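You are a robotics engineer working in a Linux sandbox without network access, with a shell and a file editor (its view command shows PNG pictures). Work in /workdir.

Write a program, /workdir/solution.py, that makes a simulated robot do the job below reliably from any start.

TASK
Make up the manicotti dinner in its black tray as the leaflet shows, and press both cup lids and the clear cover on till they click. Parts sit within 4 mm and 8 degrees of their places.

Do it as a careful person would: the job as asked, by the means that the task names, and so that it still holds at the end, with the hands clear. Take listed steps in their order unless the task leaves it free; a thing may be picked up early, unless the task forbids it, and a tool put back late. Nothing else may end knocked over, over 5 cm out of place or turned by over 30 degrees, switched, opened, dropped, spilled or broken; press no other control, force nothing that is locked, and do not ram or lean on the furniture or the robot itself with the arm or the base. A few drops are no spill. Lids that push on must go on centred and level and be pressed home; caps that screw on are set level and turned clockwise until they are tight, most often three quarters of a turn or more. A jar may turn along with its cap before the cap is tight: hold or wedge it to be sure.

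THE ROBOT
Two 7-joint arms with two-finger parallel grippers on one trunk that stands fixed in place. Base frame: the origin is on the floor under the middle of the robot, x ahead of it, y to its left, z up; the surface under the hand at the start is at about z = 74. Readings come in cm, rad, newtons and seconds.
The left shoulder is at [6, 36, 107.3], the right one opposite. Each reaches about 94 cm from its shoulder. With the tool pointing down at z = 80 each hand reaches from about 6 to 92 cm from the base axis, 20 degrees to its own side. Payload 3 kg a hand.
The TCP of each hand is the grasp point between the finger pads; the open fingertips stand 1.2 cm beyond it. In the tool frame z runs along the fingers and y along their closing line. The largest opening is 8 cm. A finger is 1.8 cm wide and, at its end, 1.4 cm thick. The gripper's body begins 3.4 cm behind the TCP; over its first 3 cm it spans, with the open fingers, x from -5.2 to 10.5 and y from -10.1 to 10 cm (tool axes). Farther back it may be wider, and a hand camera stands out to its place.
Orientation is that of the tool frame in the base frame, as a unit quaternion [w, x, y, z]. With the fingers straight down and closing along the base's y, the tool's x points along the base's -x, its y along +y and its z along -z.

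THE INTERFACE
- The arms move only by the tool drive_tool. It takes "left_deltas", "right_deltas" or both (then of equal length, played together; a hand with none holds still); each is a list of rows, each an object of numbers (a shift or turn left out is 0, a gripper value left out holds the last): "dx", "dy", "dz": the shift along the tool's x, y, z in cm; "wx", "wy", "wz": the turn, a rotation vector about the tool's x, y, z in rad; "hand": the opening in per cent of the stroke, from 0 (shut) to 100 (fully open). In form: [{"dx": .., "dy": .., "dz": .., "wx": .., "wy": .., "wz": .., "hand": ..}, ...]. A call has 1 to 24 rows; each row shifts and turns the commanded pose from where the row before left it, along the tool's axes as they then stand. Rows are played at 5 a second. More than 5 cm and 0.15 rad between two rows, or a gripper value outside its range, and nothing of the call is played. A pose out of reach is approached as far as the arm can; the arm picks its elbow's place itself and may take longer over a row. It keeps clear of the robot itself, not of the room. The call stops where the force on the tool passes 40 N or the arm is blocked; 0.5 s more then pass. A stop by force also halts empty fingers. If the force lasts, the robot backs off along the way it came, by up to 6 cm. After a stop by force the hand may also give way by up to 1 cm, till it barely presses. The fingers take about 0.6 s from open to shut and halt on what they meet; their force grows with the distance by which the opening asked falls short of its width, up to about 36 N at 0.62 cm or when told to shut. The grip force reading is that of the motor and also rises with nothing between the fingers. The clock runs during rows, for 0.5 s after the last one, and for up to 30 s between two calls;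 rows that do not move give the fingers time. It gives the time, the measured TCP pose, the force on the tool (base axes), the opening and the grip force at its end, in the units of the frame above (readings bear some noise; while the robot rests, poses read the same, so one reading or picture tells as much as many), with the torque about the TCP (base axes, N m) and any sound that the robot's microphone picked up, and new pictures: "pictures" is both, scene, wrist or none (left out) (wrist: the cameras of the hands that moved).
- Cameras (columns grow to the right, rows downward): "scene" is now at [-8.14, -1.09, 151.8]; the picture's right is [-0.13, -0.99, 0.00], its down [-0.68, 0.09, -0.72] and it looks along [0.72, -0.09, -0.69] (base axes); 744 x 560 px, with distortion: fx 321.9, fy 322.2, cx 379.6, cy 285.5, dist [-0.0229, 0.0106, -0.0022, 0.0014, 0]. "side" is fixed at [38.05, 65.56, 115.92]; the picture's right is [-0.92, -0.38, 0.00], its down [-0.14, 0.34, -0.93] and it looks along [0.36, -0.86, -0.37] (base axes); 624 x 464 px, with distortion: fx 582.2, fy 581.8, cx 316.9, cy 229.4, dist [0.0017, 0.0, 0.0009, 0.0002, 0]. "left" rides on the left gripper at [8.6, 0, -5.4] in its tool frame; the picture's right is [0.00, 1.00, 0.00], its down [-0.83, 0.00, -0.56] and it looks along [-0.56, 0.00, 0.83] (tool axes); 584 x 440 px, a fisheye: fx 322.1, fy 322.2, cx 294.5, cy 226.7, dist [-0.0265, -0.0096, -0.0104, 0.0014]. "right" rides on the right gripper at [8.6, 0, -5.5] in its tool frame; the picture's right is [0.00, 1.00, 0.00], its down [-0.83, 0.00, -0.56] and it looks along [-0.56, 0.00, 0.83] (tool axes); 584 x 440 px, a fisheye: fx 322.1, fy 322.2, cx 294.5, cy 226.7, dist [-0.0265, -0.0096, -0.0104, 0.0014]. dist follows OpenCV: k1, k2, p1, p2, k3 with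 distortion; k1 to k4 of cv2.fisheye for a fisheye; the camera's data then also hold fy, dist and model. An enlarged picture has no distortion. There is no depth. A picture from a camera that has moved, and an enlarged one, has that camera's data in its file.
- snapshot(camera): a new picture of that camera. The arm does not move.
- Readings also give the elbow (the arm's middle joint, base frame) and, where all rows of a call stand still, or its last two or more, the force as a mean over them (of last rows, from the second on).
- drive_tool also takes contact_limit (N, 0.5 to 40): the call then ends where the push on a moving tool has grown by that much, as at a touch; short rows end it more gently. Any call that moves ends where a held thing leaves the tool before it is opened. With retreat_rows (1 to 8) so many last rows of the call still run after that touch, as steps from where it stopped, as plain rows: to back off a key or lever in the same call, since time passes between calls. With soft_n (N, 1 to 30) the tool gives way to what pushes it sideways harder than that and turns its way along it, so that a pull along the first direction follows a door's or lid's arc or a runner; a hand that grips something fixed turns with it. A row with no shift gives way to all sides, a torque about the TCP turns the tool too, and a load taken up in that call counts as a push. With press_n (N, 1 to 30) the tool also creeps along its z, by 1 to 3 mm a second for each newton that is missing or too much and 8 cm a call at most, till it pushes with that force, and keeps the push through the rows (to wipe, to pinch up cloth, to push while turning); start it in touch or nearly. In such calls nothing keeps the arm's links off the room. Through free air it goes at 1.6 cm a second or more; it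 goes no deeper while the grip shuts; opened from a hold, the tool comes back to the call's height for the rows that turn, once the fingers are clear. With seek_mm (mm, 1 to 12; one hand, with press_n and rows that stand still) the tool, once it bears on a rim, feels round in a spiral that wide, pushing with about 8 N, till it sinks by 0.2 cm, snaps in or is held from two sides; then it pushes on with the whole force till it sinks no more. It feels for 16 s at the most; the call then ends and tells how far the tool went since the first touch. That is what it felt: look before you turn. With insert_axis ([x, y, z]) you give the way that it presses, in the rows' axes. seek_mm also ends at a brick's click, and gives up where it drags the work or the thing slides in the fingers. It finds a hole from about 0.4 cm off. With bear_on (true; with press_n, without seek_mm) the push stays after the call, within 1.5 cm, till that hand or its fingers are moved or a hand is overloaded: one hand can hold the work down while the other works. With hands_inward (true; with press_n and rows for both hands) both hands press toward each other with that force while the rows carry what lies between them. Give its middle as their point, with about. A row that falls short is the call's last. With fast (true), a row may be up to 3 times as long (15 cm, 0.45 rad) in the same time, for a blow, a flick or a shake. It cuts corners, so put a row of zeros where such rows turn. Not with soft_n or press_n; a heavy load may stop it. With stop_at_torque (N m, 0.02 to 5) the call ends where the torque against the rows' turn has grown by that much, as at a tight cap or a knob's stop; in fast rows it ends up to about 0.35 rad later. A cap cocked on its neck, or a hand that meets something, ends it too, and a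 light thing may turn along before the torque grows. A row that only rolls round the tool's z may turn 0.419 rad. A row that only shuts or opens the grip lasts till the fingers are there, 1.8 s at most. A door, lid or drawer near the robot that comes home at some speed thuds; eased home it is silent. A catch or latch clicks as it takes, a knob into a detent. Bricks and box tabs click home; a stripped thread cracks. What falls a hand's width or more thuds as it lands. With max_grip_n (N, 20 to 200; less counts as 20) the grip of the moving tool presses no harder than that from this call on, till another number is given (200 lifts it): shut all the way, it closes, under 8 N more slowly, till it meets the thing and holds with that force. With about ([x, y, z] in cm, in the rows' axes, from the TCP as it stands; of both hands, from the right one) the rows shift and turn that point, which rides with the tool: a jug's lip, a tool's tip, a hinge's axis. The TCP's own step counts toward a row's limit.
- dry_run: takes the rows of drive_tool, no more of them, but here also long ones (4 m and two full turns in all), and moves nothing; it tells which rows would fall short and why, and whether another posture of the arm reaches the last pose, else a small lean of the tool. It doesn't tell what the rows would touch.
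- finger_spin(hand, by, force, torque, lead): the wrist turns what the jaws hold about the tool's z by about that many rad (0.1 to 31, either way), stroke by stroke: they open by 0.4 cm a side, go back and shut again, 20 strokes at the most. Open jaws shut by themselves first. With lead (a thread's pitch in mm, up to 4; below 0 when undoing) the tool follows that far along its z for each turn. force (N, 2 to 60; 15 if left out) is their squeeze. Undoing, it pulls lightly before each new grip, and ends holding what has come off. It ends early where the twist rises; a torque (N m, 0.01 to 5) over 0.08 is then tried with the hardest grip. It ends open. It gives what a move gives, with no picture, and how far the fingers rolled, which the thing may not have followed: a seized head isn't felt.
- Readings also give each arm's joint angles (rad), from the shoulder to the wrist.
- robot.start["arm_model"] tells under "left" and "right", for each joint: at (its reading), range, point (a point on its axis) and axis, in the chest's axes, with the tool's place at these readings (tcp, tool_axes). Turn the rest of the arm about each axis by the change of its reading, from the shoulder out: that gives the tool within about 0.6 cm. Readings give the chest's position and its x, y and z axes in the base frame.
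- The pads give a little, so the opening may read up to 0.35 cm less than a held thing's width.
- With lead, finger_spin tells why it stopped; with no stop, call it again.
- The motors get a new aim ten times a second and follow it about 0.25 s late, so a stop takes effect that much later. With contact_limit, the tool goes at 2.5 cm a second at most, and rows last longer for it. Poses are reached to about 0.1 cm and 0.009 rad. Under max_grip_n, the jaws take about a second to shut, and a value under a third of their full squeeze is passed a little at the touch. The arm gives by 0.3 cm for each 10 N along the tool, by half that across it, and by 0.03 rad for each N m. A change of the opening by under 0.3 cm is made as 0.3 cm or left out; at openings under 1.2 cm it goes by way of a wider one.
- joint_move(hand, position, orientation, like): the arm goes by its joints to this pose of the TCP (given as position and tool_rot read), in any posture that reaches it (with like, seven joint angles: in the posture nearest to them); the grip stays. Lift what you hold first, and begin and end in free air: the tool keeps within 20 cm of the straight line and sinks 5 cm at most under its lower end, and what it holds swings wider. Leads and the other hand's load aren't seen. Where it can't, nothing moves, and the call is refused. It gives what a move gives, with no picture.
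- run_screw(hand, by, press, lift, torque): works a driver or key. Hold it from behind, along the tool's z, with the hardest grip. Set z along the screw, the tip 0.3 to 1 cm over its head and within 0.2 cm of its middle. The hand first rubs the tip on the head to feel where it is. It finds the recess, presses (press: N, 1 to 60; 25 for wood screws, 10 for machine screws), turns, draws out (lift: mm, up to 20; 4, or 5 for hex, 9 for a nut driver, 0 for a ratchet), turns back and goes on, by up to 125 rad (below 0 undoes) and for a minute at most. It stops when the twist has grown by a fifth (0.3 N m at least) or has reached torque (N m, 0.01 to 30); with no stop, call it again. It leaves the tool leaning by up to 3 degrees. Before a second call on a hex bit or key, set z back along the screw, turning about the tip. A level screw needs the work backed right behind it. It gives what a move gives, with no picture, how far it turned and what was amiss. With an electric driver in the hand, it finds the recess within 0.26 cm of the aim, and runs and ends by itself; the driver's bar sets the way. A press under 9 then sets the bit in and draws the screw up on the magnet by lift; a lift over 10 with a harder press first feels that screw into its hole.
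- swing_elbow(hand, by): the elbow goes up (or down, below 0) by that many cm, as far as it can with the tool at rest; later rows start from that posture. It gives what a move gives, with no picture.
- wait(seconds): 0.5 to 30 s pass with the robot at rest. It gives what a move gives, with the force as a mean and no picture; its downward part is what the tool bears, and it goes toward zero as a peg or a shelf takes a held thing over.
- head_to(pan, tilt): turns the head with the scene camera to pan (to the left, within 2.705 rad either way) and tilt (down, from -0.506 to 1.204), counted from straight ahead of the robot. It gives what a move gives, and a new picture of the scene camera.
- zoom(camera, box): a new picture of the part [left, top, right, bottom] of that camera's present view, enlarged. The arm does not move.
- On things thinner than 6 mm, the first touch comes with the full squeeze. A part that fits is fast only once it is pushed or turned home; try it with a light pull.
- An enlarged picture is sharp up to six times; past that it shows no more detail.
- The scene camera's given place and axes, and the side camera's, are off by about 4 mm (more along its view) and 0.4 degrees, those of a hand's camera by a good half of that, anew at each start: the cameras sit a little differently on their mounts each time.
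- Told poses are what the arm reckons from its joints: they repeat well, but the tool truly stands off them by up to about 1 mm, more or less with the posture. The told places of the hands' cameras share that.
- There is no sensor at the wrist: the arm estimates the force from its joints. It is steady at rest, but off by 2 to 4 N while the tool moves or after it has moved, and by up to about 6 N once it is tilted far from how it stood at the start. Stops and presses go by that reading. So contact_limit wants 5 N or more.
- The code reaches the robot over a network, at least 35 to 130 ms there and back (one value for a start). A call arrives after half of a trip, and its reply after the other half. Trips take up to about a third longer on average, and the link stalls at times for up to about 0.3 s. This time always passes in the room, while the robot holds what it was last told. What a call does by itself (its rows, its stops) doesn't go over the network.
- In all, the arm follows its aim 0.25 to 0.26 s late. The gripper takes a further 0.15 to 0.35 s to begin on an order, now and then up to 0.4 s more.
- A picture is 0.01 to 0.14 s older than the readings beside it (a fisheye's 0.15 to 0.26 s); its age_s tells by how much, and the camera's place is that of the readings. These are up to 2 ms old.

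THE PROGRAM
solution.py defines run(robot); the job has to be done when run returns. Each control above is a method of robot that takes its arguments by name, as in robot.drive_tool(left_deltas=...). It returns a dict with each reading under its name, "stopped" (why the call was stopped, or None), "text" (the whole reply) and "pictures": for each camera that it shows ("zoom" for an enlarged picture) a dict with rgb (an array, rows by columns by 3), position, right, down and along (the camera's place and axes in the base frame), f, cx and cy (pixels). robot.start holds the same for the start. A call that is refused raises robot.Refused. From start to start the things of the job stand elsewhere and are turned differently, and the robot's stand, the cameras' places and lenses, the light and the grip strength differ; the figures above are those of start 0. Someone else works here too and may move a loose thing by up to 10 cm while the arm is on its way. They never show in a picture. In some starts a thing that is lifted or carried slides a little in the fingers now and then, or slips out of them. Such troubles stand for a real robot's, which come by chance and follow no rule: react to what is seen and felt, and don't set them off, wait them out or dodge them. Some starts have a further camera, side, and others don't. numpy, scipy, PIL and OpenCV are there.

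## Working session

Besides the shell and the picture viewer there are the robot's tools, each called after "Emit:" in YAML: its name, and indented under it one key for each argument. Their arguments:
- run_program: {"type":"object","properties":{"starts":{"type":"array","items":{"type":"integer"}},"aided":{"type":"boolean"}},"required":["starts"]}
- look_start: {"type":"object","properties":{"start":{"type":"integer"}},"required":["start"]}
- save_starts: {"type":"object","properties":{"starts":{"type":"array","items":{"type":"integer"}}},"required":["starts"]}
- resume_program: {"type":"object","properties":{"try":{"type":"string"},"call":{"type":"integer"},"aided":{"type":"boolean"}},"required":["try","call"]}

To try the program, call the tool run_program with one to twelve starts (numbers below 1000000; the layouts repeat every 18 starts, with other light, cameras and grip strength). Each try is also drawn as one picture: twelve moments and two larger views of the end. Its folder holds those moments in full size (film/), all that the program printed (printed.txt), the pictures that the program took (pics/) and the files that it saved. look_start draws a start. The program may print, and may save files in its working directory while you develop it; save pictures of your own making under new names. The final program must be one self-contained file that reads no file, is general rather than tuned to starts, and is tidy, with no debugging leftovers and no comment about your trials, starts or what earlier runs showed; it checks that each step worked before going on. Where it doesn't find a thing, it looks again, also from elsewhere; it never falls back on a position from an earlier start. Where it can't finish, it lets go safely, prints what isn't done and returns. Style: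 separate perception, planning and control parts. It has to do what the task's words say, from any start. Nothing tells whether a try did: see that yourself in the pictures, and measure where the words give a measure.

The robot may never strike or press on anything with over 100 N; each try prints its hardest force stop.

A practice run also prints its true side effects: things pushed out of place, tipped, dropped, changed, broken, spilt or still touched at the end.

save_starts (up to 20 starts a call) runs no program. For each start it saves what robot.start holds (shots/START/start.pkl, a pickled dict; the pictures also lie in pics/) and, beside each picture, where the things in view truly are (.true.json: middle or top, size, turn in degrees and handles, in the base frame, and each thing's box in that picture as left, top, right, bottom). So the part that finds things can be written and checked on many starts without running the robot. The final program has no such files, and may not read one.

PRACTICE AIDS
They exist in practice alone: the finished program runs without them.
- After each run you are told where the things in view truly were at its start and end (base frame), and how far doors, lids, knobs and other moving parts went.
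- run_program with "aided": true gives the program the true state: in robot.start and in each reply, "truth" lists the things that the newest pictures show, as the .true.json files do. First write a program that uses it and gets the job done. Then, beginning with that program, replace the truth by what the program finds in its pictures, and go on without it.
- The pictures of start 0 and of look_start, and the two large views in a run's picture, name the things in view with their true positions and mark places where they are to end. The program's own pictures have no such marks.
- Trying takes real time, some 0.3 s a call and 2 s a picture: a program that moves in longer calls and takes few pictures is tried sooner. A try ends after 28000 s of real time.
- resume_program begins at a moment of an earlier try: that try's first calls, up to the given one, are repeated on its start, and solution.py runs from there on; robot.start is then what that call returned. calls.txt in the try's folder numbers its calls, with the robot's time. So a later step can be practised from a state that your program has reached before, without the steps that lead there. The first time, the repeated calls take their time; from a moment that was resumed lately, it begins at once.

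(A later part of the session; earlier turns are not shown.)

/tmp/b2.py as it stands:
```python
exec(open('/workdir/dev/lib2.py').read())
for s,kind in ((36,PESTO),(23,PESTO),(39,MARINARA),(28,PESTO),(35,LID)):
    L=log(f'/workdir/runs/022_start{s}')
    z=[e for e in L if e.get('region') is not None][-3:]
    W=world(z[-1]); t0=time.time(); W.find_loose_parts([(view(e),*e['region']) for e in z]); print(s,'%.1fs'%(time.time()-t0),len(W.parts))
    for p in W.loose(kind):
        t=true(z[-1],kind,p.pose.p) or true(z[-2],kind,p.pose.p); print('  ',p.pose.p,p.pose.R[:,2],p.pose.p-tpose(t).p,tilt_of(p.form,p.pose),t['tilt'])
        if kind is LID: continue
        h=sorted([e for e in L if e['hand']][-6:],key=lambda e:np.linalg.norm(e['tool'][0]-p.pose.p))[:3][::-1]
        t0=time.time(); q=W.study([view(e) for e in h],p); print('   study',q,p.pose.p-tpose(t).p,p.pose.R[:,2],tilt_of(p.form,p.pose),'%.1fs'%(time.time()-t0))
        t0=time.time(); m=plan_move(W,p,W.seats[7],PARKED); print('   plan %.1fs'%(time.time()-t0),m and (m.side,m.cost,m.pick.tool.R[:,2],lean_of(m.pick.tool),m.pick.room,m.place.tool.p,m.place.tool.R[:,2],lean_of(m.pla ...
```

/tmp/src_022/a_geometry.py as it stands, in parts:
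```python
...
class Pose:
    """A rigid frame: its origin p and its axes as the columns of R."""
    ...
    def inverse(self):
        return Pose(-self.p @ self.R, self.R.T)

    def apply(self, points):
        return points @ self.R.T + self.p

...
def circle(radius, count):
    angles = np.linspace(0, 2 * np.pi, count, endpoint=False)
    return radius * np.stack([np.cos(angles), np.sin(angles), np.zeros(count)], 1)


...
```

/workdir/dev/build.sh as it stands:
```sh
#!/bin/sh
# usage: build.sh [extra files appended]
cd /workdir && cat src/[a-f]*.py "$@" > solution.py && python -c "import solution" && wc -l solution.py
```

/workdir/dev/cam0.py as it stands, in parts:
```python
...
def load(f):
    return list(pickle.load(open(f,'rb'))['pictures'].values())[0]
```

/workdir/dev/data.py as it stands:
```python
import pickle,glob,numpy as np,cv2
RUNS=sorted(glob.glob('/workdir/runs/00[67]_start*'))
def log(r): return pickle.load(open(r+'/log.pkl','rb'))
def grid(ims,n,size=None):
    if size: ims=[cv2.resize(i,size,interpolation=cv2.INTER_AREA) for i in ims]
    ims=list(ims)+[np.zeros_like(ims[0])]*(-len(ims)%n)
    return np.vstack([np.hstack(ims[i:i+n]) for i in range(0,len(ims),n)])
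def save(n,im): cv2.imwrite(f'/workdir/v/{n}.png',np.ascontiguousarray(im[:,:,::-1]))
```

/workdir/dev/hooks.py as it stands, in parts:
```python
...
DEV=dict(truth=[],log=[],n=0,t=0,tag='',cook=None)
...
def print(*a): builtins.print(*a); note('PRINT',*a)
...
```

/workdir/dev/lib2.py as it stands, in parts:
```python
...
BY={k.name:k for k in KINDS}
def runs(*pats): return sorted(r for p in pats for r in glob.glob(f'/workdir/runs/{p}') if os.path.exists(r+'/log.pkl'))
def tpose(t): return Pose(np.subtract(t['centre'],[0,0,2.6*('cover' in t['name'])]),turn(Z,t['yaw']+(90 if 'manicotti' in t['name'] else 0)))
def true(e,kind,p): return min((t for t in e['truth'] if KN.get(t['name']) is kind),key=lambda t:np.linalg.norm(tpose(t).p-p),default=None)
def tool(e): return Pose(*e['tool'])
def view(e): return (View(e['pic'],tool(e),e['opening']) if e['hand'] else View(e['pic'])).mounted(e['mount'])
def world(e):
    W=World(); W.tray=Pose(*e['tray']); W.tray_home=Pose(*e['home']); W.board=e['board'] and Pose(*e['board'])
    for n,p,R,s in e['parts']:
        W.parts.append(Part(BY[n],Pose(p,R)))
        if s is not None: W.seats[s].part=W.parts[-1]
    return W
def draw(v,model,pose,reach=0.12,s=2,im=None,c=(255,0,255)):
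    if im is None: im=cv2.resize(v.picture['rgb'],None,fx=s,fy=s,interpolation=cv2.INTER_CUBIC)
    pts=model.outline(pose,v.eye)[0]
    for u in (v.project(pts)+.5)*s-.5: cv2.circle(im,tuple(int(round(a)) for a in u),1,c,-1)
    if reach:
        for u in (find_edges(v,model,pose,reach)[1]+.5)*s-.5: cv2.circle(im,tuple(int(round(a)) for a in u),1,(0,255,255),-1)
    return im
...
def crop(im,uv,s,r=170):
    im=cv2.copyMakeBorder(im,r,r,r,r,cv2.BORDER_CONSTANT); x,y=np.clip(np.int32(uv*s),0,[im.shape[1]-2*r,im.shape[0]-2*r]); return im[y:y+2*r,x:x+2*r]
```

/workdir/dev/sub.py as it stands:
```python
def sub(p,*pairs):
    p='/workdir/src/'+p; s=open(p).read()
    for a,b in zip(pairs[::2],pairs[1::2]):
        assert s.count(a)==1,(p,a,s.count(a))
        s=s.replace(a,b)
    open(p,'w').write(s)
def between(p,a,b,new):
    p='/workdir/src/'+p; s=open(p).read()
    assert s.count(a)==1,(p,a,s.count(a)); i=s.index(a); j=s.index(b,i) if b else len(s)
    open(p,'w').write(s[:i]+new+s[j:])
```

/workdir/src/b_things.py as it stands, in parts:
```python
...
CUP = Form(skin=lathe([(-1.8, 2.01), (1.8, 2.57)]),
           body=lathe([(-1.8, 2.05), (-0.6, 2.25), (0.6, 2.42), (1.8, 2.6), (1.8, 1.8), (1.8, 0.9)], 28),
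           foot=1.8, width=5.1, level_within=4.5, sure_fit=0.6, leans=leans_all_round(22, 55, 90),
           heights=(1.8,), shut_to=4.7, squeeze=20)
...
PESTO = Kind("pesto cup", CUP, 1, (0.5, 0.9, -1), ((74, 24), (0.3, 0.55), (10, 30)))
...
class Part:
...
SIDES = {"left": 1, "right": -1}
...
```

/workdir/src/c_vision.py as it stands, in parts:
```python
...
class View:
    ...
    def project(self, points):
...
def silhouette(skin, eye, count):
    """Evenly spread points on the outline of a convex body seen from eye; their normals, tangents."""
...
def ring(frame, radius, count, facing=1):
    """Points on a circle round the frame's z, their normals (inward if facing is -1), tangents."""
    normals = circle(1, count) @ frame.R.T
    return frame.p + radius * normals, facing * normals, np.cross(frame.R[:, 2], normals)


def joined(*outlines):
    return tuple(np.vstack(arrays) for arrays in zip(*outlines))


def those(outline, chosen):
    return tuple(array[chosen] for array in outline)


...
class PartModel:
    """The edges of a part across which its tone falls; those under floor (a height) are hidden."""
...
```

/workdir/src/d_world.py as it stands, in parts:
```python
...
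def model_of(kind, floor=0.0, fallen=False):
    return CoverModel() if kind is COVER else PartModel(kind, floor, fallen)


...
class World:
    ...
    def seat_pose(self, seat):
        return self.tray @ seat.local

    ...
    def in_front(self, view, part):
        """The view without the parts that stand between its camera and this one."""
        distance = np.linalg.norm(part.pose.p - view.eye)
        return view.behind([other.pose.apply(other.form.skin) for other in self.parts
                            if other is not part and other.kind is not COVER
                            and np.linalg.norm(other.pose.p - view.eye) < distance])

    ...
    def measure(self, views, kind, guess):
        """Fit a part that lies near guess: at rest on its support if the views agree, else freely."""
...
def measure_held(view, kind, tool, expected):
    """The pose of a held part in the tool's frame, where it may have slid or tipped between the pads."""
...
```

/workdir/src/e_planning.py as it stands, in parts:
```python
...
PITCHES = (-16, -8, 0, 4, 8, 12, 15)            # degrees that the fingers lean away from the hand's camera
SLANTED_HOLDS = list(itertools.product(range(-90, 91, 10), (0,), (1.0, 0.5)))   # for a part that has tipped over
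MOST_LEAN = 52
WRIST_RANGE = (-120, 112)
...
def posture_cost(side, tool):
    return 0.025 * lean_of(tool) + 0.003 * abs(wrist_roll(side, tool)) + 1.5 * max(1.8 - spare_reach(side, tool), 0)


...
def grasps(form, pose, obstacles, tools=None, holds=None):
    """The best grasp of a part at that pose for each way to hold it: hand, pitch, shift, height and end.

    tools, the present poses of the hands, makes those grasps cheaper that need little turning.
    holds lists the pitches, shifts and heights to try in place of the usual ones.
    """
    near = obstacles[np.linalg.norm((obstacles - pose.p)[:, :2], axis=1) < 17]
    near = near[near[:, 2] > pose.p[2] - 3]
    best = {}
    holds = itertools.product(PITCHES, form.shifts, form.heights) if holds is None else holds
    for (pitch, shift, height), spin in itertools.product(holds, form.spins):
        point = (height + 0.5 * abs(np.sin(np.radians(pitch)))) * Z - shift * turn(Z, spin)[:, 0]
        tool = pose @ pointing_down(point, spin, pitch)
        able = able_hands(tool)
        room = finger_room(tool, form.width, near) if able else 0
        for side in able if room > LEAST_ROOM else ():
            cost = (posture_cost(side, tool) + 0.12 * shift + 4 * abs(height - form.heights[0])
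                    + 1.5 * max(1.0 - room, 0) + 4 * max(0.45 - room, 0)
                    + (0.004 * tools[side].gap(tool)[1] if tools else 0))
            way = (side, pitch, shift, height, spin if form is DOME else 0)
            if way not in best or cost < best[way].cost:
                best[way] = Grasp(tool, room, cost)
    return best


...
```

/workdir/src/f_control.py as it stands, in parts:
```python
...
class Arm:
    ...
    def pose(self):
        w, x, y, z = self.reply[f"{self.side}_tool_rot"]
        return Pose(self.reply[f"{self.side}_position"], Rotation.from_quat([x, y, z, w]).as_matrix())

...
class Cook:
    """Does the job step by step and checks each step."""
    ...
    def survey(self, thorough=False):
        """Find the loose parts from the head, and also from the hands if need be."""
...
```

```bash
cd /workdir && cat > /tmp/p5.py <<'EOF'
exec(open('/workdir/dev/sub.py').read())
sub('e_planning.py',
"SLANTED_HOLDS = list(itertools.product(range(-90, 91, 10), (0,), (1.0, 0.5)))   # for a part that has tipped over\n",
"SLANTED_HOLDS = [(pitch, shift * np.sign(pitch), height)    # for a part that has tipped over\n                 for pitch in range(-90, 91, 10) for shift in (0, 0.8) for height in (1.0, 0.5)]\n",
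"posture_cost(side, tool) + 0.12 * shift + 4","posture_cost(side, tool) + 0.12 * abs(shift) + 4")
EOF
python /tmp/p5.py; OPENBLAS_NUM_THREADS=1 timeout 500 python /tmp/b2.py | sed 's/np.float64//g' | grep plan; dev/build.sh dev/hooks.py; for s in 36 23 39 28; do grep -n "DROP" -A1 runs/022_start$s/out.txt | grep "cup for" | cut -c1-90; done; for s in 36 23 39 28; do grep -n "head_to" runs/022_start$s/calls.txt | tr '\n' ' '| sed 's/ s head_to//g; s/[0-9]*://g' | cut -c1-200; echo; done
```

```text
   plan 0.6s ('left', (8.792605576582911), array([ 0.32,  0.5 , -0.8 ]), (36.41471672045801), (2.0), array([63.21, 11.56, 79.16]), array([ 0.43, -0.26, -0.87]), (29.999981529442326))
   plan 0.6s ('right', (8.598018128933802), array([ 0.24, -0.33, -0.91]), (24.382102733523862), (2.0), array([70.82, 13.9 , 78.94]), array([ 0.51,  0.4 , -0.77]), (39.99997886393181))
   plan 0.9s ('left', (8.121496981940703), array([ 0.07,  0.24, -0.97]), (14.26171725694715), (2.0), array([65.23, 13.61, 78.89]), array([ 0.49, -0.17, -0.86]), (31.007697465419888))
   plan 0.3s ('right', (7.764489878408606), array([ 0.27, -0.05, -0.96]), (15.847389570490092), (0.7692236993062553), array([65.43,  9.44, 78.53]), array([-0.16,  0.  , -0.99]), (9.482948570208304))
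1791 solution.py
186-[307 482s] PRINT pesto cup for the front cup pocket: the part slipped out of the finge
187-[323 508s] PRINT pesto cup for the front cup pocket: the part slipped out of the finge
149-[263 428s] PRINT pesto cup for the front cup pocket: the part slipped out of the finge
173-[303 493s] PRINT marinara cup for the back cup pocket: the part slipped out of the fin
195-[320 511s] PRINT pesto cup for the front cup pocket: the part slipped out of the finge
3 6.7 27 44.5 97 160.8 159 258.2 311 489.8 329 521.8 347 552.3 365 584.5 383 616.8 401 649.9 419 681.2 437 714.0 455 746.5 473 777.1 491 808.6 509 838.6 527 870.5 545 901.7 

3 8.0 27 48.0 182 293.9 243 389.1 327 516.1 345 547.1 363 577.2 381 607.6 399 639.9 417 671.8 435 701.8 453 731.5 471 762.0 489 794.5 507 826.2 525 859.1 543 890.8 561 923.9 

3 7.2 27 46.1 135 221.9 267 436.0 307 502.3 322 533.4 

3 5.9 27 44.2 89 140.8 197 311.4 219 351.1 324 518.3 366 580.1 384 610.2 412 656.5 430 686.2 448 717.5 473 760.5 491 790.9 522 839.4 549 882.7 580 932.7 617 994.4 
```

Emit:
resume_program:
  try: "022_start36"
  call: 311
  aided: true

```text
start 36: the program ran to its end; ended at 584 s after 46 calls; force stops 0; side effects: none; picture: runs/023_start36/film.png
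truly, at the start (base frame, cm): frozen cheese manicotti middle [80.3, 22.9, 76.6], turned -89.0 degrees; frozen spinach manicotti middle [79.9, 12.5, 76.6], turned -96.0 degrees; frozen cheese manicotti middle [80.1, 17.7, 76.6], turned -90.0 degrees; frozen spinach manicotti middle [79.7, 7.3, 76.6], turned -94.0 degrees; frozen meatball middle [69.0, 22.3, 76.9], turned -92.0 degrees; frozen meatball middle [69.3, 15.5, 76.9], turned -42.0 degrees; frozen meatball middle [68.5, 8.7, 76.9], turned 8.0 degrees; marinara portion cup middle [60.6, 20.6, 77.0], turned -92.0 degrees; pesto portion cup middle [60.2, 11.0, 77.0], turned -92.0 degrees; portion cup lid middle [62.2, -15.4, 74.5], turned -86.0 degrees; portion cup lid middle [63.3, -24.5, 74.5], turned -93.0 degrees; dome cover middle [71.5, -44.1, 76.6], turned 6.0 degrees; dinner tray middle [77.6, -14.0, 75.3], turned -90.0 degrees; prep board middle [72.2, 15.4, 74.6], turned -92.0 degrees
truly, at the end (base frame, cm): frozen cheese manicotti middle [80.1, -12.9, 75.8], turned -90.0 degrees; frozen spinach manicotti middle [80.3, -8.4, 75.8], turned -90.0 degrees; frozen cheese manicotti middle [80.3, -3.7, 75.8], turned -90.0 degrees; frozen spinach manicotti middle [80.2, -17.5, 75.8], turned -90.0 degrees; frozen meatball middle [72.3, -4.5, 76.1], turned -107.0 degrees; frozen meatball middle [72.2, -10.6, 76.1], turned -57.0 degrees; frozen meatball middle [72.2, -16.7, 76.1], turned 22.0 degrees; marinara portion cup middle [60.6, 20.6, 77.0], turned -92.0 degrees; pesto portion cup middle [64.4, 0.2, 76.3], turned -159.0 degrees; portion cup lid middle [62.2, -15.4, 74.5], turned -86.0 degrees; portion cup lid middle [63.3, -24.5, 74.5], turned -93.0 degrees; dome cover middle [71.5, -44.1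, 76.6], turned 6.0 degrees
Giving up: the left hand's camera can't make out the tray.
Not done: spinach manicotti (slot 4), cheese manicotti (slot 3), spinach manicotti (slot 2), cheese manicotti (slot 1), meatball (round pocket 3), meatball (round pocket 2), meatball (round pocket 1), pesto cup (front cup pocket), marinara cup (back cup pocket), cup lid (top of the marinara cup), cup lid (top of the pesto cup), clear cover (tray's rim)
```

Emit:
resume_program:
  try: "022_start28"
  call: 324
  aided: true

```text
start 28: the program ran to its end; ended at 610 s after 46 calls; force stops 0; side effects: none; picture: runs/024_start28/film.png
truly, at the start (base frame, cm): frozen cheese manicotti middle [83.1, 22.1, 76.6], turned -87.0 degrees; frozen spinach manicotti middle [83.1, 11.7, 76.6], turned -94.0 degrees; frozen cheese manicotti middle [83.1, 16.9, 76.6], turned -88.0 degrees; frozen spinach manicotti middle [83.2, 6.5, 76.6], turned -92.0 degrees; frozen meatball middle [71.8, 21.0, 76.9], turned -90.0 degrees; frozen meatball middle [72.4, 14.2, 76.9], turned -40.0 degrees; frozen meatball middle [71.9, 7.4, 76.9], turned 10.0 degrees; marinara portion cup middle [63.5, 18.9, 77.0], turned -90.0 degrees; pesto portion cup middle [63.6, 9.3, 77.0], turned -90.0 degrees; portion cup lid middle [60.7, -18.1, 74.5], turned -93.0 degrees; portion cup lid middle [59.8, -26.8, 74.5], turned -107.0 degrees; dome cover middle [80.9, -48.5, 76.6], turned -11.0 degrees; prep board middle [75.3, 14.2, 74.6], turned -90.0 degrees; dinner tray middle [77.6, -14.0, 75.3], turned -90.0 degrees
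truly, at the end (base frame, cm): frozen cheese manicotti middle [80.2, -3.7, 75.8], turned -90.0 degrees; frozen spinach manicotti middle [80.2, -8.5, 75.8], turned -90.0 degrees; frozen cheese manicotti middle [80.2, -12.9, 75.8], turned -90.0 degrees; frozen spinach manicotti middle [80.2, -17.5, 75.8], turned -90.0 degrees; frozen meatball middle [72.2, -4.6, 76.1], turned -105.0 degrees; frozen meatball middle [72.3, -10.6, 76.1], turned -56.0 degrees; frozen meatball middle [72.3, -16.7, 76.1], turned 26.0 degrees; marinara portion cup middle [63.5, 18.9, 77.0], turned -90.0 degrees; pesto portion cup middle [63.2, -1.7, 76.3], turned -81.0 degrees; portion cup lid middle [60.7, -18.1, 74.5], turned -93.0 degrees; portion cup lid middle [59.8, -26.8, 74.5], turned -107.0 degrees; dome cover middle [80.9, -48.5, 76.6], turned -11.0 degrees
Giving up: the left hand's camera can't make out the tray.
Not done: spinach manicotti (slot 4), cheese manicotti (slot 3), spinach manicotti (slot 2), cheese manicotti (slot 1), meatball (round pocket 3), meatball (round pocket 2), meatball (round pocket 1), pesto cup (front cup pocket), marinara cup (back cup pocket), cup lid (top of the marinara cup), cup lid (top of the pesto cup), clear cover (tray's rim)
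```

```bash
cd /workdir && cat > dev/mkresume.py <<'EOF'
"""usage: mkresume.py try:call ... ; writes dev/resume.py"""
import sys,pickle,numpy as np
S={}
for a in sys.argv[1:]:
    t,c=a.split(':'); c=int(c); L=pickle.load(open(f'/workdir/runs/{t}/log.pkl','rb'))
    lines=open(f'/workdir/runs/{t}/calls.txt').read().split('\n'); time=float([l for l in lines if l.split()[:1]==[str(c)]][0].split()[1])
    e=min((e for e in L if e['n']>=c),key=lambda e:e['n'],default=L[-1])
    m={h:[x for x in L if x['hand']==h and x['n']<=e['n']][-1]['mount'].tolist() for h in ('left','right',None)}
    for h in ('left','right'):
        later=[x for x in L if x['hand']==h and x['tag']!='set_up']
        if later: m[h]=later[-1]['mount'].tolist()
    S[time]=dict(m=m,tray=[x.tolist() for x in e['tray']],home=[x.tolist() for x in e['home']],seated=[s for *_,s in e['parts'] if s is not None])
open('/workdir/dev/resume.py','w').write(f'''
STATES={S!r}
def _resumed(c):
    DEV['tag']='resumed'
    now=c.head.robot.start['time_s']; s=STATES[min(STATES,key=lambda t:abs(t-now))]; w=c.world
    w.tray,w.tray_home=Pose(*s['tray']),Pose(*s['home']); c.head.mount=np.array(s['m'][None])
    for h in SIDES: c.arms[h].mount=np.array(s['m'][h])
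    for i in s['seated']: w.seats[i].part=Part(w.seats[i].kind,w.seat_pose(w.seats[i])); w.parts.append(w.seats[i].part)
    c.survey()
Cook.set_up=_resumed
''')
EOF
python dev/mkresume.py 022_start36:311 022_start28:617 022_start23:327 022_start39:307 022_start35:382 && dev/build.sh dev/hooks.py dev/resume.py; grep head_to runs/022_start35/calls.txt | sed -n 4,6p
```

```text
1801 solution.py
382 579.5 s head_to
403 609.9 s head_to
421 639.4 s head_to
```

Emit:
resume_program:
  try: "022_start36"
  call: 311
  aided: true

```text
start 36: the program ran to its end; ended at 721 s after 153 calls; force stops 0; side effects: none; picture: runs/025_start36/film.png
truly, at the start (base frame, cm): frozen cheese manicotti middle [80.3, 22.9, 76.6], turned -89.0 degrees; frozen spinach manicotti middle [79.9, 12.5, 76.6], turned -96.0 degrees; frozen cheese manicotti middle [80.1, 17.7, 76.6], turned -90.0 degrees; frozen spinach manicotti middle [79.7, 7.3, 76.6], turned -94.0 degrees; frozen meatball middle [69.0, 22.3, 76.9], turned -92.0 degrees; frozen meatball middle [69.3, 15.5, 76.9], turned -42.0 degrees; frozen meatball middle [68.5, 8.7, 76.9], turned 8.0 degrees; marinara portion cup middle [60.6, 20.6, 77.0], turned -92.0 degrees; pesto portion cup middle [60.2, 11.0, 77.0], turned -92.0 degrees; portion cup lid middle [62.2, -15.4, 74.5], turned -86.0 degrees; portion cup lid middle [63.3, -24.5, 74.5], turned -93.0 degrees; dome cover middle [71.5, -44.1, 76.6], turned 6.0 degrees; dinner tray middle [77.6, -14.0, 75.3], turned -90.0 degrees; prep board middle [72.2, 15.4, 74.6], turned -92.0 degrees
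truly, at the end (base frame, cm): frozen cheese manicotti middle [80.2, -12.8, 75.8], turned -90.0 degrees; frozen spinach manicotti middle [80.4, -8.2, 75.8], turned -92.0 degrees; frozen cheese manicotti middle [80.4, -3.6, 75.8], turned -90.0 degrees; frozen spinach manicotti middle [80.3, -17.5, 75.8], turned -90.0 degrees; frozen meatball middle [72.3, -4.4, 76.1], turned -104.0 degrees; frozen meatball middle [72.3, -10.5, 76.1], turned -53.0 degrees; frozen meatball middle [72.3, -16.6, 76.1], turned 27.0 degrees; marinara portion cup middle [81.7, -23.3, 76.2], turned -90.0 degrees; pesto portion cup middle [73.7, -23.3, 76.2], turned -52.0 degrees; portion cup lid middle [73.7, -23.3, 77.9], turned -71.0 degrees; portion cup lid middle [81.7, -23.3, 77.9], turned -76.0 degrees; dome cover middle [77.7, -13.9, 78.6], turned -90.0 degrees
The dinner is made up; lids and cover clicked home.
```

Emit:
resume_program:
  try: "022_start28"
  call: 617
  aided: true

```text
start 28: the program ran to its end; ended at 1279 s after 179 calls; force stops 0; side effects: none; picture: runs/026_start28/film.png
truly, at the start (base frame, cm): frozen cheese manicotti middle [83.1, 22.1, 76.6], turned -87.0 degrees; frozen spinach manicotti middle [83.1, 11.7, 76.6], turned -94.0 degrees; frozen cheese manicotti middle [83.1, 16.9, 76.6], turned -88.0 degrees; frozen spinach manicotti middle [83.2, 6.5, 76.6], turned -92.0 degrees; frozen meatball middle [71.8, 21.0, 76.9], turned -90.0 degrees; frozen meatball middle [72.4, 14.2, 76.9], turned -40.0 degrees; frozen meatball middle [71.9, 7.4, 76.9], turned 10.0 degrees; marinara portion cup middle [63.5, 18.9, 77.0], turned -90.0 degrees; pesto portion cup middle [63.6, 9.3, 77.0], turned -90.0 degrees; portion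 cup lid middle [60.7, -18.1, 74.5], turned -93.0 degrees; portion cup lid middle [59.8, -26.8, 74.5], turned -107.0 degrees; dome cover middle [80.9, -48.5, 76.6], turned -11.0 degrees; prep board middle [75.3, 14.2, 74.6], turned -90.0 degrees; dinner tray middle [77.6, -14.0, 75.3], turned -90.0 degrees
truly, at the end (base frame, cm): frozen cheese manicotti middle [80.2, -3.8, 75.8], turned -90.0 degrees; frozen spinach manicotti middle [80.2, -8.3, 75.8], turned -90.0 degrees; frozen cheese manicotti middle [80.2, -12.9, 75.8], turned -90.0 degrees; frozen spinach manicotti middle [80.2, -17.5, 75.8], turned -90.0 degrees; frozen meatball middle [72.3, -4.5, 76.1], turned -104.0 degrees; frozen meatball middle [72.3, -10.6, 76.1], turned -54.0 degrees; frozen meatball middle [72.3, -16.7, 76.1], turned 25.0 degrees; marinara portion cup middle [81.9, -23.4, 76.2], turned -89.0 degrees; pesto portion cup middle [73.6, -23.4, 76.2], turned -68.0 degrees; portion cup lid middle [81.9, -23.4, 77.9], turned -78.0 degrees; portion cup lid middle [73.6, -23.4, 77.9], turned -92.0 degrees; dome cover middle [77.7, -14.0, 78.6], turned -90.0 degrees
The dinner is made up; lids and cover clicked home.
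```

```bash
cd /workdir && for r in 025_start36 026_start28; do echo == $r; sed '/MOVE marinara/q' runs/$r/out.txt | grep -v " tray \|loose\|drive_tool" | cut -c1-215; done
```

```text
== 025_start36
[13 510s]   STUDY 6 pesto cup q0.60 [64.43  0.29 76.11] axis [-0.11 -0.97  0.22] moved [ 2.13  0.18 -2.33] ERR [ 0.03  0.09 -0.19] yaw 0.0 tilt 77.5/81 
[14 516s] MOVE pesto cup left -> board cost 8.5 | [64.02 -0.8  77.12] yaw -77 pitch -34 room 2.00 reach 7.9 | [63.18 11.57 79.11] yaw -32 pitch 20 room 2.00 reach 23.6
[17 522s]   felt [-0.11 -0.    0.05] 0.12 [-2.0, -0.5, 1.2]
[18 524s]   gripped 4.97 10.4 [-0.11 -0.01  0.05]
[21 529s]   held 7 [-0.06 -0.05 -0.14] 0.0 q0.49 ERR [ 0.09 -0.15  0.13] yaw 0.0 tilt 20.1/23 
[23 532s]   felt [ 0.05 -0.01  0.42] 0.21 [0.8, 1.4, 0.1]
[29 538s]   see check 8 pesto cup 3.0 0.77 [62.91 11.78 76.97] 0 moved [-0.53  0.36 -0.62] ERR [ 0.01 -0.02 -0.03] yaw 0.0 tilt 0.0/0 
[29 538s]   checked False off [-0.51  0.39 -0.62] click False
[33 547s]   see close_in 9 pesto cup 11.0 0.92 [62.84 11.76 77.  ] -0 moved [-0.06 -0.02  0.02] ERR [-0.06 -0.04 -0.  ] yaw 0.0 tilt 0.0/0 
[36 550s]   see close_in 10 pesto cup 3.0 0.85 [62.88 11.73 76.99] -0 moved [ 0.04 -0.02 -0.01] ERR [-0.02 -0.07 -0.01] yaw 0.0 tilt 0.0/0 
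[36 550s] MOVE pesto cup right -> front cup pocket cost 0.1 | [62.88 11.73 78.79] yaw -0 pitch -0 room 2.00 reach 6.0 | [ 73.53 -23.41  77.99] yaw 15 pitch 0 room 1.33 reach 11.4
[39 555s]   felt [-0.02  0.02 -0.  ] 0.12 [1.1, 0.9, -1.1]
[40 557s]   gripped 4.98 11.0 [-0.01  0.02 -0.  ]
[44 565s]   held 11 [ 0.19  0.01 -0.37] 0.1 q0.91 ERR [-0.17 -0.07  0.36] yaw 0.0 tilt 0.2/0 BIG
[46 569s]   felt [-0.02 -0.01  0.6 ] 0.21 [0.7, -0.4, -1.6]
[52 575s]   see check 12 pesto cup 3.0 0.89 [ 73.68 -23.34  76.25] -0 moved [0.12 0.07 0.02] ERR [-0.02 -0.04  0.05] yaw 0.0 tilt 0.0/0 
[52 575s]   checked True off [0.12 0.07 0.02] click False
[55 580s]   see close_in 13 marinara cup 11.0 0.94 [60.61 20.62 77.02] -0 moved [-0.03  0.01 -0.  ] ERR [0.01 0.02 0.02] yaw 0.0 tilt 0.0/0 
[58 582s]   see close_in 14 marinara cup 3.0 0.81 [60.63 20.61 77.01] 0 moved [ 0.02 -0.   -0.01] ERR [0.03 0.01 0.01] yaw 0.0 tilt 0.0/0 
[58 582s] MOVE marinara cup right -> back cup pocket cost 0.3 | [60.63 20.61 78.84] yaw 15 pitch 4 room 2.00 reach 2.8 | [ 81.76 -23.39  78.07] yaw 15 pitch 4 room 1.37 reach 4.7
== 026_start28
[13 1015s]   STUDY 6 pesto cup q0.66 [ 74.5  -22.68  77.26] axis [-0.9  -0.4  -0.19] moved [ 1.11  0.03 -1.11] ERR [ 0.    0.02 -0.04] yaw 0.0 tilt 100.8/101 
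[14 1019s] MOVE pesto cup right -> board cost 7.7 | [ 72.99 -23.27  77.76] yaw 24 pitch 11 room 0.76 reach 15.5 | [65.42  9.46 78.53] yaw 18 pitch -9 room 2.00 reach 2.7
[17 1026s]   felt [-0.03 -0.03  0.07] 0.28 [0.5, 2.1, -0.6]
[18 1028s]   gripped 4.91 14.9 [-0.04 -0.03  0.08]
[22 1036s]   held 7 [-0.21  0.02  0.23] 0.0 q0.85 ERR [ 0.12  0.08 -0.12] yaw 0.0 tilt 81.1/81 
[24 1039s]   felt [ 0.07 -0.    0.1 ] 0.22 [1.2, 0.5, 0.2]
[30 1045s]   see check 8 pesto cup 3.0 0.85 [66.5  10.49 77.49] -49 moved [-0.19  0.56 -0.01] ERR [-0.   -0.01 -0.01] yaw 0.0 tilt 82.2/81 
[30 1045s]   checked False off [-0.19  0.56 -0.01] click False
[40 1066s]   STUDY 11 pesto cup q0.61 [66.47 10.55 77.49] axis [-0.94 -0.31  0.13] moved [-0.02  0.07 -0.01] ERR [-0.03  0.05 -0.01] yaw 0.0 tilt 82.5/81 
[41 1071s] MOVE pesto cup left -> board cost 8.3 | [65.17 10.13 77.67] yaw 16 pitch 32 room 1.95 reach 20.8 | [66.28 10.17 78.89] yaw -30 pitch -30 room 2.00 reach 3.4
[44 1077s]   felt [-0.07  0.05 -0.06] 0.23 [0.4, 1.2, 2.3]
[45 1079s]   gripped 4.91 18.6 [-0.08  0.05 -0.02]
[48 1084s]   held 12 [-0.34 -0.05  0.17] 0.0 q0.97 ERR [ 0.1  -0.01 -0.17] yaw 0.0 tilt 19.9/18 
[50 1087s]   felt [-0.   -0.02  0.03] 0.11 [0.7, 0.9, 2.1]
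[56 1093s]   see check 13 pesto cup 3.0 0.87 [66.7   9.72 76.99] -0 moved [ 0.01 -0.21 -0.6 ] ERR [ 0.    0.02 -0.01] yaw 0.0 tilt 0.0/0 
[56 1093s]   checked False off [ 0.01 -0.21 -0.6 ] click False
[60 1104s]   see close_in 14 pesto cup 11.0 0.82 [66.71  9.72 76.99] 0 moved [ 0.01 -0.    0.  ] ERR [ 0.01  0.02 -0.01] yaw 0.0 tilt 0.0/0 
[63 1106s]   see close_in 15 pesto cup 3.0 0.84 [66.74  9.73 76.98] 0 moved [ 0.03  0.01 -0.01] ERR [ 0.04  0.03 -0.02] yaw 0.0 tilt 0.0/0 
[63 1106s] MOVE pesto cup right -> front cup pocket cost 0.1 | [66.74  9.73 78.78] yaw 0 pitch -0 room 2.00 reach 4.3 | [ 73.51 -23.51  78.02] yaw 15 pitch 0 room 1.33 reach 11.5
[66 1112s]   felt [0.01 0.05 0.03] 0.36 [0.1, 1.4, -1.0]
[67 1114s]   gripped 4.93 15.3 [0.03 0.03 0.02]
[71 1122s]   held 16 [ 0.09  0.   -0.05] 0.0 q0.69 ERR [0.01 0.04 0.09] yaw 0.0 tilt 0.5/1 
[73 1125s]   felt [ 0.05 -0.04  0.3 ] 0.29 [-0.8, 0.5, 2.1]
[79 1131s]   see check 17 pesto cup 3.0 0.85 [ 73.61 -23.48  76.25] -0 moved [0.09 0.02 0.02] ERR [-0.09  0.02  0.05] yaw 0.0 tilt 0.0/0 
[79 1131s]   checked True off [0.09 0.02 0.02] click False
[82 1137s]   see close_in 18 marinara cup 11.0 0.93 [63.45 18.95 77.01] 0 moved [-0.04  0.02 -0.01] ERR [-0.05  0.05  0.01] yaw 0.0 tilt 0.0/0 
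[85 1140s]   see close_in 19 marinara cup 3.0 0.83 [63.45 18.94 77.01] 0 moved [-0.   -0.01 -0.01] ERR [-0.05  0.04  0.01] yaw 0.0 tilt 0.0/0 
[85 1140s] MOVE marinara cup right -> back cup pocket cost 0.3 | [63.45 18.94 78.84] yaw 15 pitch 4 room 2.00 reach 2.0 | [ 81.72 -23.52  78.06] yaw 15 pitch 4 room 1.37 reach 4.8
```

Emit:
resume_program:
  try: "022_start35"
  call: 382
  aided: true

```text
start 35: the program ran to its end; ended at 706 s after 84 calls; force stops 0; side effects: none; picture: runs/027_start35/film.png
truly, at the start (base frame, cm): frozen cheese manicotti middle [82.0, 28.7, 76.6], turned -69.0 degrees; frozen spinach manicotti middle [85.2, 18.8, 76.6], turned -76.0 degrees; frozen cheese manicotti middle [83.6, 23.8, 76.6], turned -70.0 degrees; frozen spinach manicotti middle [86.9, 13.9, 76.6], turned -74.0 degrees; frozen meatball middle [71.6, 24.2, 76.9], turned -72.0 degrees; frozen meatball middle [74.3, 18.0, 76.9], turned -22.0 degrees; frozen meatball middle [75.8, 11.3, 76.9], turned 28.0 degrees; marinara portion cup middle [64.3, 19.7, 77.0], turned -72.0 degrees; pesto portion cup middle [67.3, 10.6, 77.0], turned -72.0 degrees; portion cup lid middle [61.9, -17.6, 74.5], turned -125.0 degrees; portion cup lid middle [60.7, -28.5, 74.5], turned -106.0 degrees; dome cover middle [77.8, -46.0, 76.6], turned -1.0 degrees; prep board middle [77.0, 18.9, 74.6], turned -72.0 degrees; dinner tray middle [77.6, -14.0, 75.3], turned -90.0 degrees
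truly, at the end (base frame, cm): frozen cheese manicotti middle [80.2, -12.8, 75.8], turned 90.0 degrees; frozen spinach manicotti middle [80.4, -8.3, 75.8], turned -91.0 degrees; frozen cheese manicotti middle [80.2, -3.8, 75.8], turned -90.0 degrees; frozen spinach manicotti middle [80.2, -17.5, 75.8], turned -90.0 degrees; frozen meatball middle [72.3, -4.5, 76.1], turned -88.0 degrees; frozen meatball middle [72.3, -10.5, 76.1], turned -37.0 degrees; frozen meatball middle [72.3, -16.6, 76.1], turned 28.0 degrees; marinara portion cup middle [81.9, -23.4, 76.2], turned -87.0 degrees; pesto portion cup middle [73.6, -23.4, 76.2], turned -57.0 degrees; portion cup lid middle [81.9, -23.4, 77.9], turned -125.0 degrees; portion cup lid middle [73.6, -23.4, 77.9], turned -169.0 degrees; dome cover middle [77.7, -13.9, 78.6], turned -90.0 degrees
The dinner is made up; lids and cover clicked home.
```

```bash
cd /workdir && cat > /tmp/b5.py <<'EOF'
exec(open('/workdir/dev/lib2.py').read())
L=log('/workdir/runs/025_start36'); e=L[11]; c=[c for c in e['calls'] if c[0]=='held'][0]; v=view(e); m=model_of(PESTO)
a=draw(v,m,tool(e)@Pose(*c[3]),0.13); t=true(e,PESTO,tool(e).p); b=draw(v,m,tpose(t),0.3)
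u=v.project(tpose(t).p); cv2.imwrite('/tmp/b5.png',np.hstack([crop(a,u,2,230),crop(b,u,2,230)])[...,::-1])
EOF
OPENBLAS_NUM_THREADS=1 timeout 500 python /tmp/b5.py; cat runs/027_start35/out.txt | grep -v " tray \|drive_tool" | grep -v "see inspect" | cut -c1-215 | head -40
```

```text
[4 581s]   loose clear cover [ 77.92 -45.96  74.  ] ERR [0.12 0.04 0.  ] yaw 0.4 tilt 0.0/0 
[4 581s]   loose cup lid [ 73.16 -25.21  75.68] ERR [ 1.76 -0.41 -2.12] yaw 0.0 tilt 0.0/51 BIG
[13 599s]   STUDY 6 cup lid q0.80 [ 71.42 -24.74  77.79] axis [-0.7  -0.35  0.62] moved [-1.75  0.46  2.11] ERR [ 0.02  0.06 -0.01] yaw 0.0 tilt 51.4/51 
[14 602s] MOVE cup lid right -> board cost 1.9 | [ 70.54 -25.18  78.57] yaw 16 pitch 21 room 2.00 reach 20.0 | [69.99 12.6  77.83] yaw -38 pitch -12 room 2.00 reach 1.8
[17 608s]   felt [-0.07 -0.05 -0.01] 0.14 [0.3, 1.8, -0.5]
[18 610s]   gripped 5.65 40.8 [-0.06 -0.06 -0.  ]
[22 618s]   held 7 [-0.21  0.01  0.18] 0.0 q0.96 ERR [ 0.17 -0.04 -0.19] yaw 0.0 tilt 20.1/20 
[24 622s]   felt [ 0.03 -0.05  0.06] 0.36 [-0.6, 1.1, 1.2]
[30 627s]   see check 8 cup lid 3.0 0.94 [70.1  12.5  75.67] 0 moved [-0.31 -0.01 -0.99] ERR [-0.    0.   -0.03] yaw 0.0 tilt 0.0/0 
[30 627s]   checked False off [-0.31 -0.01 -0.99] click False
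[36 635s]   see close_in 10 cup lid 11.0 0.97 [70.1  12.54 75.65] -0 moved [ 0.    0.04 -0.02] ERR [ 0.    0.04 -0.05] yaw 0.0 tilt 0.0/0 
[39 637s]   see close_in 11 cup lid 3.0 1.00 [70.12 12.52 75.65] -0 moved [ 0.02 -0.02 -0.  ] ERR [ 0.02  0.02 -0.05] yaw 0.0 tilt 0.0/0 
[39 637s] MOVE cup lid right -> top of the pesto cup cost 0.5 | [70.13 12.52 76.64] yaw 15 pitch 8 room 2.00 reach 2.0 | [ 73.57 -23.38  78.95] yaw 15 pitch 8 room 2.00 reach 14.1
[42 642s]   felt [-0.04 -0.09  0.01] 0.17 [-0.1, 0.5, 1.3]
[43 644s]   gripped 5.7 41.3 [-0.04 -0.08  0.03]
[47 652s]   held 12 [-0.14  0.02  0.13] 0.1 q0.76 ERR [ 0.11  0.11 -0.2 ] yaw 0.0 tilt 0.2/0 
[49 655s]   felt [ 0.   -0.03  0.62] 0.12 [0.0, 2.8, 1.0]
[56 663s]   see check 13 cup lid 3.0 1.00 [ 73.64 -23.39  77.95] -0 moved [ 0.11 -0.01 -0.  ] ERR [0.04 0.01 0.05] yaw 0.0 tilt 0.0/0 
[56 663s]   checked True off [ 0.11 -0.01 -0.  ] click True
[62 670s]   see close_in 15 clear cover 11.0 0.91 [ 77.83 -45.96  74.02] -1 moved [-0.08 -0.    0.02] ERR [0.03 0.04 0.02] yaw 0.4 tilt 0.0/0 
[65 673s]   see close_in 16 clear cover 3.0 0.90 [ 77.9  -45.95  73.99] -1 moved [ 0.07  0.02 -0.03] ERR [ 0.1   0.05 -0.01] yaw 0.4 tilt 0.0/0 
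[65 673s] MOVE clear cover right -> tray's rim cost 0.3 | [ 77.9  -45.95  79.19] yaw -1 pitch -0 room 2.00 reach 7.7 | [ 77.66 -13.93  81.27] yaw -90 pitch -0 room 2.00 reach 5.5
[68 678s]   felt [ 0.03  0.04 -0.  ] 0.41 [-0.8, 1.3, 1.6]
[69 680s]   gripped 1.72 40.9 [0.03 0.04 0.01]
[73 688s]   held 17 [0.01 0.02 0.01] 0.3 q0.72 ERR [-0.02 -0.06 -0.05] yaw 0.4 tilt 0.2/0 
[75 691s]   felt [-0.01 -0.07  0.2 ] 0.18 [-0.4, 1.1, 1.1]
[83 702s]   see check 18 clear cover 3.0 0.83 [ 77.74 -13.7   75.97] -90 moved [ 0.07  0.23 -0.1 ] ERR [ 0.04  0.2  -0.03] yaw -0.1 tilt 0.0/0 
[83 702s]   checked True off [ 0.07  0.23 -0.1 ] click True
[84 706s] PRINT The dinner is made up; lids and cover clicked home.
[84 706s] cpu 9
```

View /tmp/b5.png

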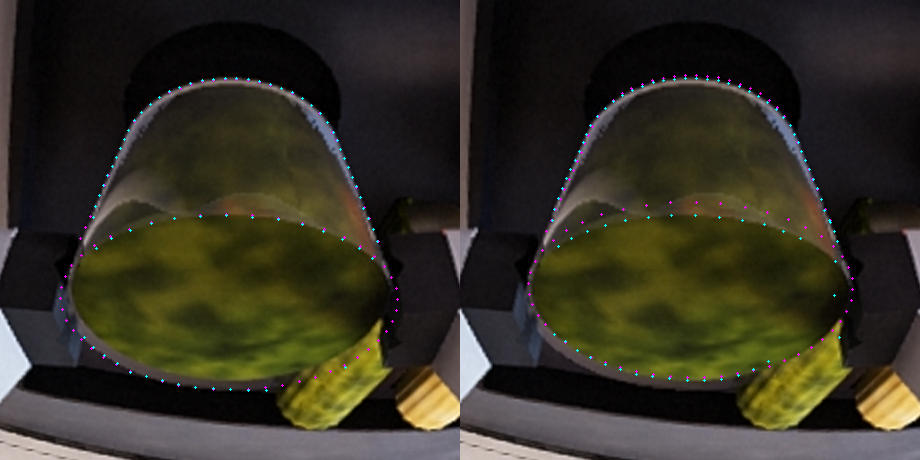

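```bash
cd /workdir && cat > /tmp/b6.py <<'EOF'
exec(open('/workdir/dev/lib2.py').read())
E=[]
for r in runs('011*','016*','019*','02*'):
    for e in log(r):
        if not e['truth'] or not e['hand']: continue
        for c in e['calls']:
            if c[0]=='held' and 'cup' in c[1] and 'lid' not in c[1]: E.append(('held',BY[c[1]],e,c))
            if c[0]=='see_part' and c[2] and e['parts'][c[1]][0] in('pesto cup','marinara cup') and len(E)%2: E.append(('see',BY[e['parts'][c[1]][0]],e,c))
print(len(E))
old=PartModel.outline
def make(near_z,far_z,r):
    def outline(self,pose,eye):
        o=silhouette(pose.apply(CUP.skin),eye,90); s=pose.inverse().apply(eye)
        wall=those(o,pose.inverse().apply(o[0])[:,2]<1)
        p,n,t=ring(pose,r,50); near=(circle(1,50)@(s*[1,1,0])>0)
        o=joined(wall,(p+np.where(near,near_z,far_z)[:,None]*pose.R[:,2],n,t)); return those(o,o[0][:,2]>self.floor)
    return outline
for par in ((1.6,1.6,2.53),(1.8,1.6,2.53),(1.8,1.6,2.48),(1.75,1.55,2.5),(1.8,1.5,2.48)):
    PartModel.outline=make(*par); D={}
    for what,kind,e,c in E:
        v=view(e)
        if what=='held': p,q=measure_held(v,kind,tool(e),Pose(*c[2])); p=tool(e)@p
        else: W=world(e); p,q=W.measure([W.in_front(v,W.parts[c[1]])],kind,Pose(*c[5]))
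        t=true(e,kind,p.p)
        if t is None or t['tilt']>3: continue
        d=(p.p-tpose(t).p)@tool(e).R
        if np.linalg.norm(d)<1: D.setdefault((what,kind.name[:4]),[]).append([*d,q])
    print(par)
    for k,d in sorted(D.items()): d=np.array(d); print('  ',k,len(d),'mean',d.mean(0),'sd',d.std(0),'max',np.abs(d).max(0)[:3],'minq %.2f'%d[:,3].min())
EOF
OPENBLAS_NUM_THREADS=1 timeout 560 python /tmp/b6.py
```

```text
124
(1.6, 1.6, 2.53)
   ('held', 'mari') 30 mean [-0.   -0.01 -0.03  0.81] sd [0.09 0.06 0.08 0.05] max [0.25 0.13 0.39] minq 0.67
   ('held', 'pest') 30 mean [ 0.13  0.   -0.21  0.75] sd [0.12 0.05 0.17 0.07] max [0.31 0.12 0.46] minq 0.63
   ('see', 'mari') 30 mean [ 0.03 -0.01 -0.05  0.81] sd [0.05 0.06 0.03 0.07] max [0.12 0.12 0.11] minq 0.65
   ('see', 'pest') 28 mean [ 0.01  0.01 -0.02  0.83] sd [0.05 0.05 0.02 0.03] max [0.13 0.11 0.05] minq 0.74
(1.8, 1.6, 2.53)
   ('held', 'mari') 30 mean [ 0.   -0.02  0.    0.92] sd [0.06 0.07 0.04 0.08] max [0.14 0.16 0.1 ] minq 0.72
   ('held', 'pest') 30 mean [ 0.04 -0.   -0.04  0.9 ] sd [0.08 0.05 0.06 0.04] max [0.19 0.13 0.12] minq 0.81
   ('see', 'mari') 30 mean [ 0.15 -0.02 -0.05  0.79] sd [0.07 0.06 0.03 0.07] max [0.24 0.12 0.11] minq 0.70
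   ('see', 'pest') 28 mean [ 0.11 -0.   -0.01  0.76] sd [0.06 0.04 0.02 0.04] max [0.25 0.1  0.04] minq 0.67
(1.8, 1.6, 2.48)
   ('held', 'mari') 30 mean [ 0.04 -0.02 -0.02  0.87] sd [0.08 0.07 0.05 0.1 ] max [0.21 0.16 0.11] minq 0.66
   ('held', 'pest') 30 mean [ 0.08 -0.   -0.03  0.82] sd [0.11 0.05 0.08 0.09] max [0.29 0.13 0.18] minq 0.56
   ('see', 'mari') 30 mean [ 0.2  -0.02 -0.06  0.77] sd [0.09 0.06 0.04 0.03] max [0.31 0.14 0.14] minq 0.72
   ('see', 'pest') 28 mean [ 0.17  0.   -0.02  0.76] sd [0.08 0.04 0.02 0.03] max [0.32 0.09 0.07] minq 0.66
(1.75, 1.55, 2.5)
   ('held', 'mari') 30 mean [ 0.06 -0.02 -0.09  0.94] sd [0.06 0.07 0.04 0.07] max [0.18 0.16 0.16] minq 0.76
   ('held', 'pest') 30 mean [ 0.09 -0.   -0.11  0.9 ] sd [0.09 0.05 0.07 0.05] max [0.25 0.13 0.19] minq 0.77
   ('see', 'mari') 30 mean [ 0.16 -0.02 -0.05  0.76] sd [0.07 0.06 0.04 0.03] max [0.26 0.14 0.12] minq 0.71
   ('see', 'pest') 28 mean [ 0.13 -0.   -0.03  0.75] sd [0.08 0.04 0.08 0.04] max [0.37 0.1  0.44] minq 0.70
(1.8, 1.5, 2.48)
   ('held', 'mari') 30 mean [ 0.11 -0.02 -0.17  0.79] sd [0.07 0.07 0.06 0.05] max [0.23 0.17 0.25] minq 0.66
   ('held', 'pest') 30 mean [ 0.11 -0.   -0.1   0.75] sd [0.12 0.05 0.12 0.05] max [0.34 0.13 0.29] minq 0.58
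   ('see', 'mari') 29 mean [ 0.24 -0.02 -0.16  0.78] sd [0.11 0.06 0.21 0.07] max [0.39 0.14 0.63] minq 0.71
   ('see', 'pest') 28 mean [ 0.18  0.   -0.06  0.75] sd [0.11 0.04 0.14 0.06] max [0.44 0.09 0.56] minq 0.65
```

```bash
cd /workdir && python - <<'EOF'
s=open('/tmp/b6.py').read()
s=s.replace("near=(circle(1,50)@(s*[1,1,0])>0)","near=(circle(1,50)@(s*[1,1,0])>0)&((s[2]-1.6)<slope*np.hypot(*s[:2]))").replace("def make(near_z,far_z,r):","def make(near_z,far_z,r,slope):")
s=s.replace("((1.6,1.6,2.53),(1.8,1.6,2.53),(1.8,1.6,2.48),(1.75,1.55,2.5),(1.8,1.5,2.48))","((1.8,1.6,2.53,0.75),(1.8,1.6,2.53,0.9),(1.8,1.6,2.57,0.75),(1.8,1.6,2.57,9))")
open('/tmp/b6.py','w').write(s)
EOF
OPENBLAS_NUM_THREADS=1 timeout 560 python /tmp/b6.py
```

```text
124
(1.8, 1.6, 2.53, 0.75)
   ('held', 'mari') 30 mean [ 0.   -0.02  0.    0.92] sd [0.06 0.07 0.04 0.08] max [0.14 0.16 0.1 ] minq 0.72
   ('held', 'pest') 30 mean [ 0.04 -0.   -0.04  0.9 ] sd [0.08 0.05 0.06 0.04] max [0.19 0.13 0.12] minq 0.81
   ('see', 'mari') 30 mean [ 0.03 -0.01 -0.05  0.81] sd [0.05 0.06 0.03 0.07] max [0.12 0.12 0.11] minq 0.65
   ('see', 'pest') 28 mean [ 0.01  0.01 -0.02  0.83] sd [0.05 0.05 0.02 0.04] max [0.13 0.11 0.05] minq 0.74
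(1.8, 1.6, 2.53, 0.9)
   ('held', 'mari') 30 mean [ 0.   -0.02  0.    0.92] sd [0.06 0.07 0.04 0.08] max [0.14 0.16 0.1 ] minq 0.72
   ('held', 'pest') 30 mean [ 0.04 -0.   -0.04  0.9 ] sd [0.08 0.05 0.06 0.04] max [0.19 0.13 0.12] minq 0.81
   ('see', 'mari') 30 mean [ 0.06 -0.01 -0.05  0.79] sd [0.09 0.06 0.03 0.08] max [0.24 0.12 0.11] minq 0.63
   ('see', 'pest') 28 mean [ 0.01  0.01 -0.02  0.83] sd [0.05 0.05 0.02 0.03] max [0.13 0.11 0.05] minq 0.74
(1.8, 1.6, 2.57, 0.75)
   ('held', 'mari') 30 mean [-0.02 -0.02  0.01  0.91] sd [0.06 0.07 0.05 0.06] max [0.19 0.16 0.11] minq 0.74
   ('held', 'pest') 30 mean [ 0.03 -0.   -0.04  0.87] sd [0.06 0.05 0.04 0.04] max [0.17 0.11 0.13] minq 0.70
   ('see', 'mari') 30 mean [-0.01 -0.01 -0.02  0.84] sd [0.04 0.06 0.02 0.03] max [0.1  0.12 0.05] minq 0.80
   ('see', 'pest') 28 mean [-0.03 -0.01  0.01  0.83] sd [0.05 0.05 0.02 0.05] max [0.13 0.13 0.04] minq 0.67
(1.8, 1.6, 2.57, 9)
   ('held', 'mari') 30 mean [-0.02 -0.02  0.01  0.91] sd [0.06 0.07 0.05 0.06] max [0.19 0.16 0.11] minq 0.74
   ('held', 'pest') 30 mean [ 0.03 -0.   -0.04  0.87] sd [0.06 0.05 0.04 0.04] max [0.17 0.11 0.13] minq 0.70
   ('see', 'mari') 30 mean [ 0.1  -0.02 -0.04  0.77] sd [0.06 0.06 0.03 0.08] max [0.19 0.12 0.11] minq 0.67
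   ('see', 'pest') 28 mean [ 0.07  0.   -0.02  0.81] sd [0.05 0.05 0.02 0.03] max [0.2  0.11 0.04] minq 0.75
```

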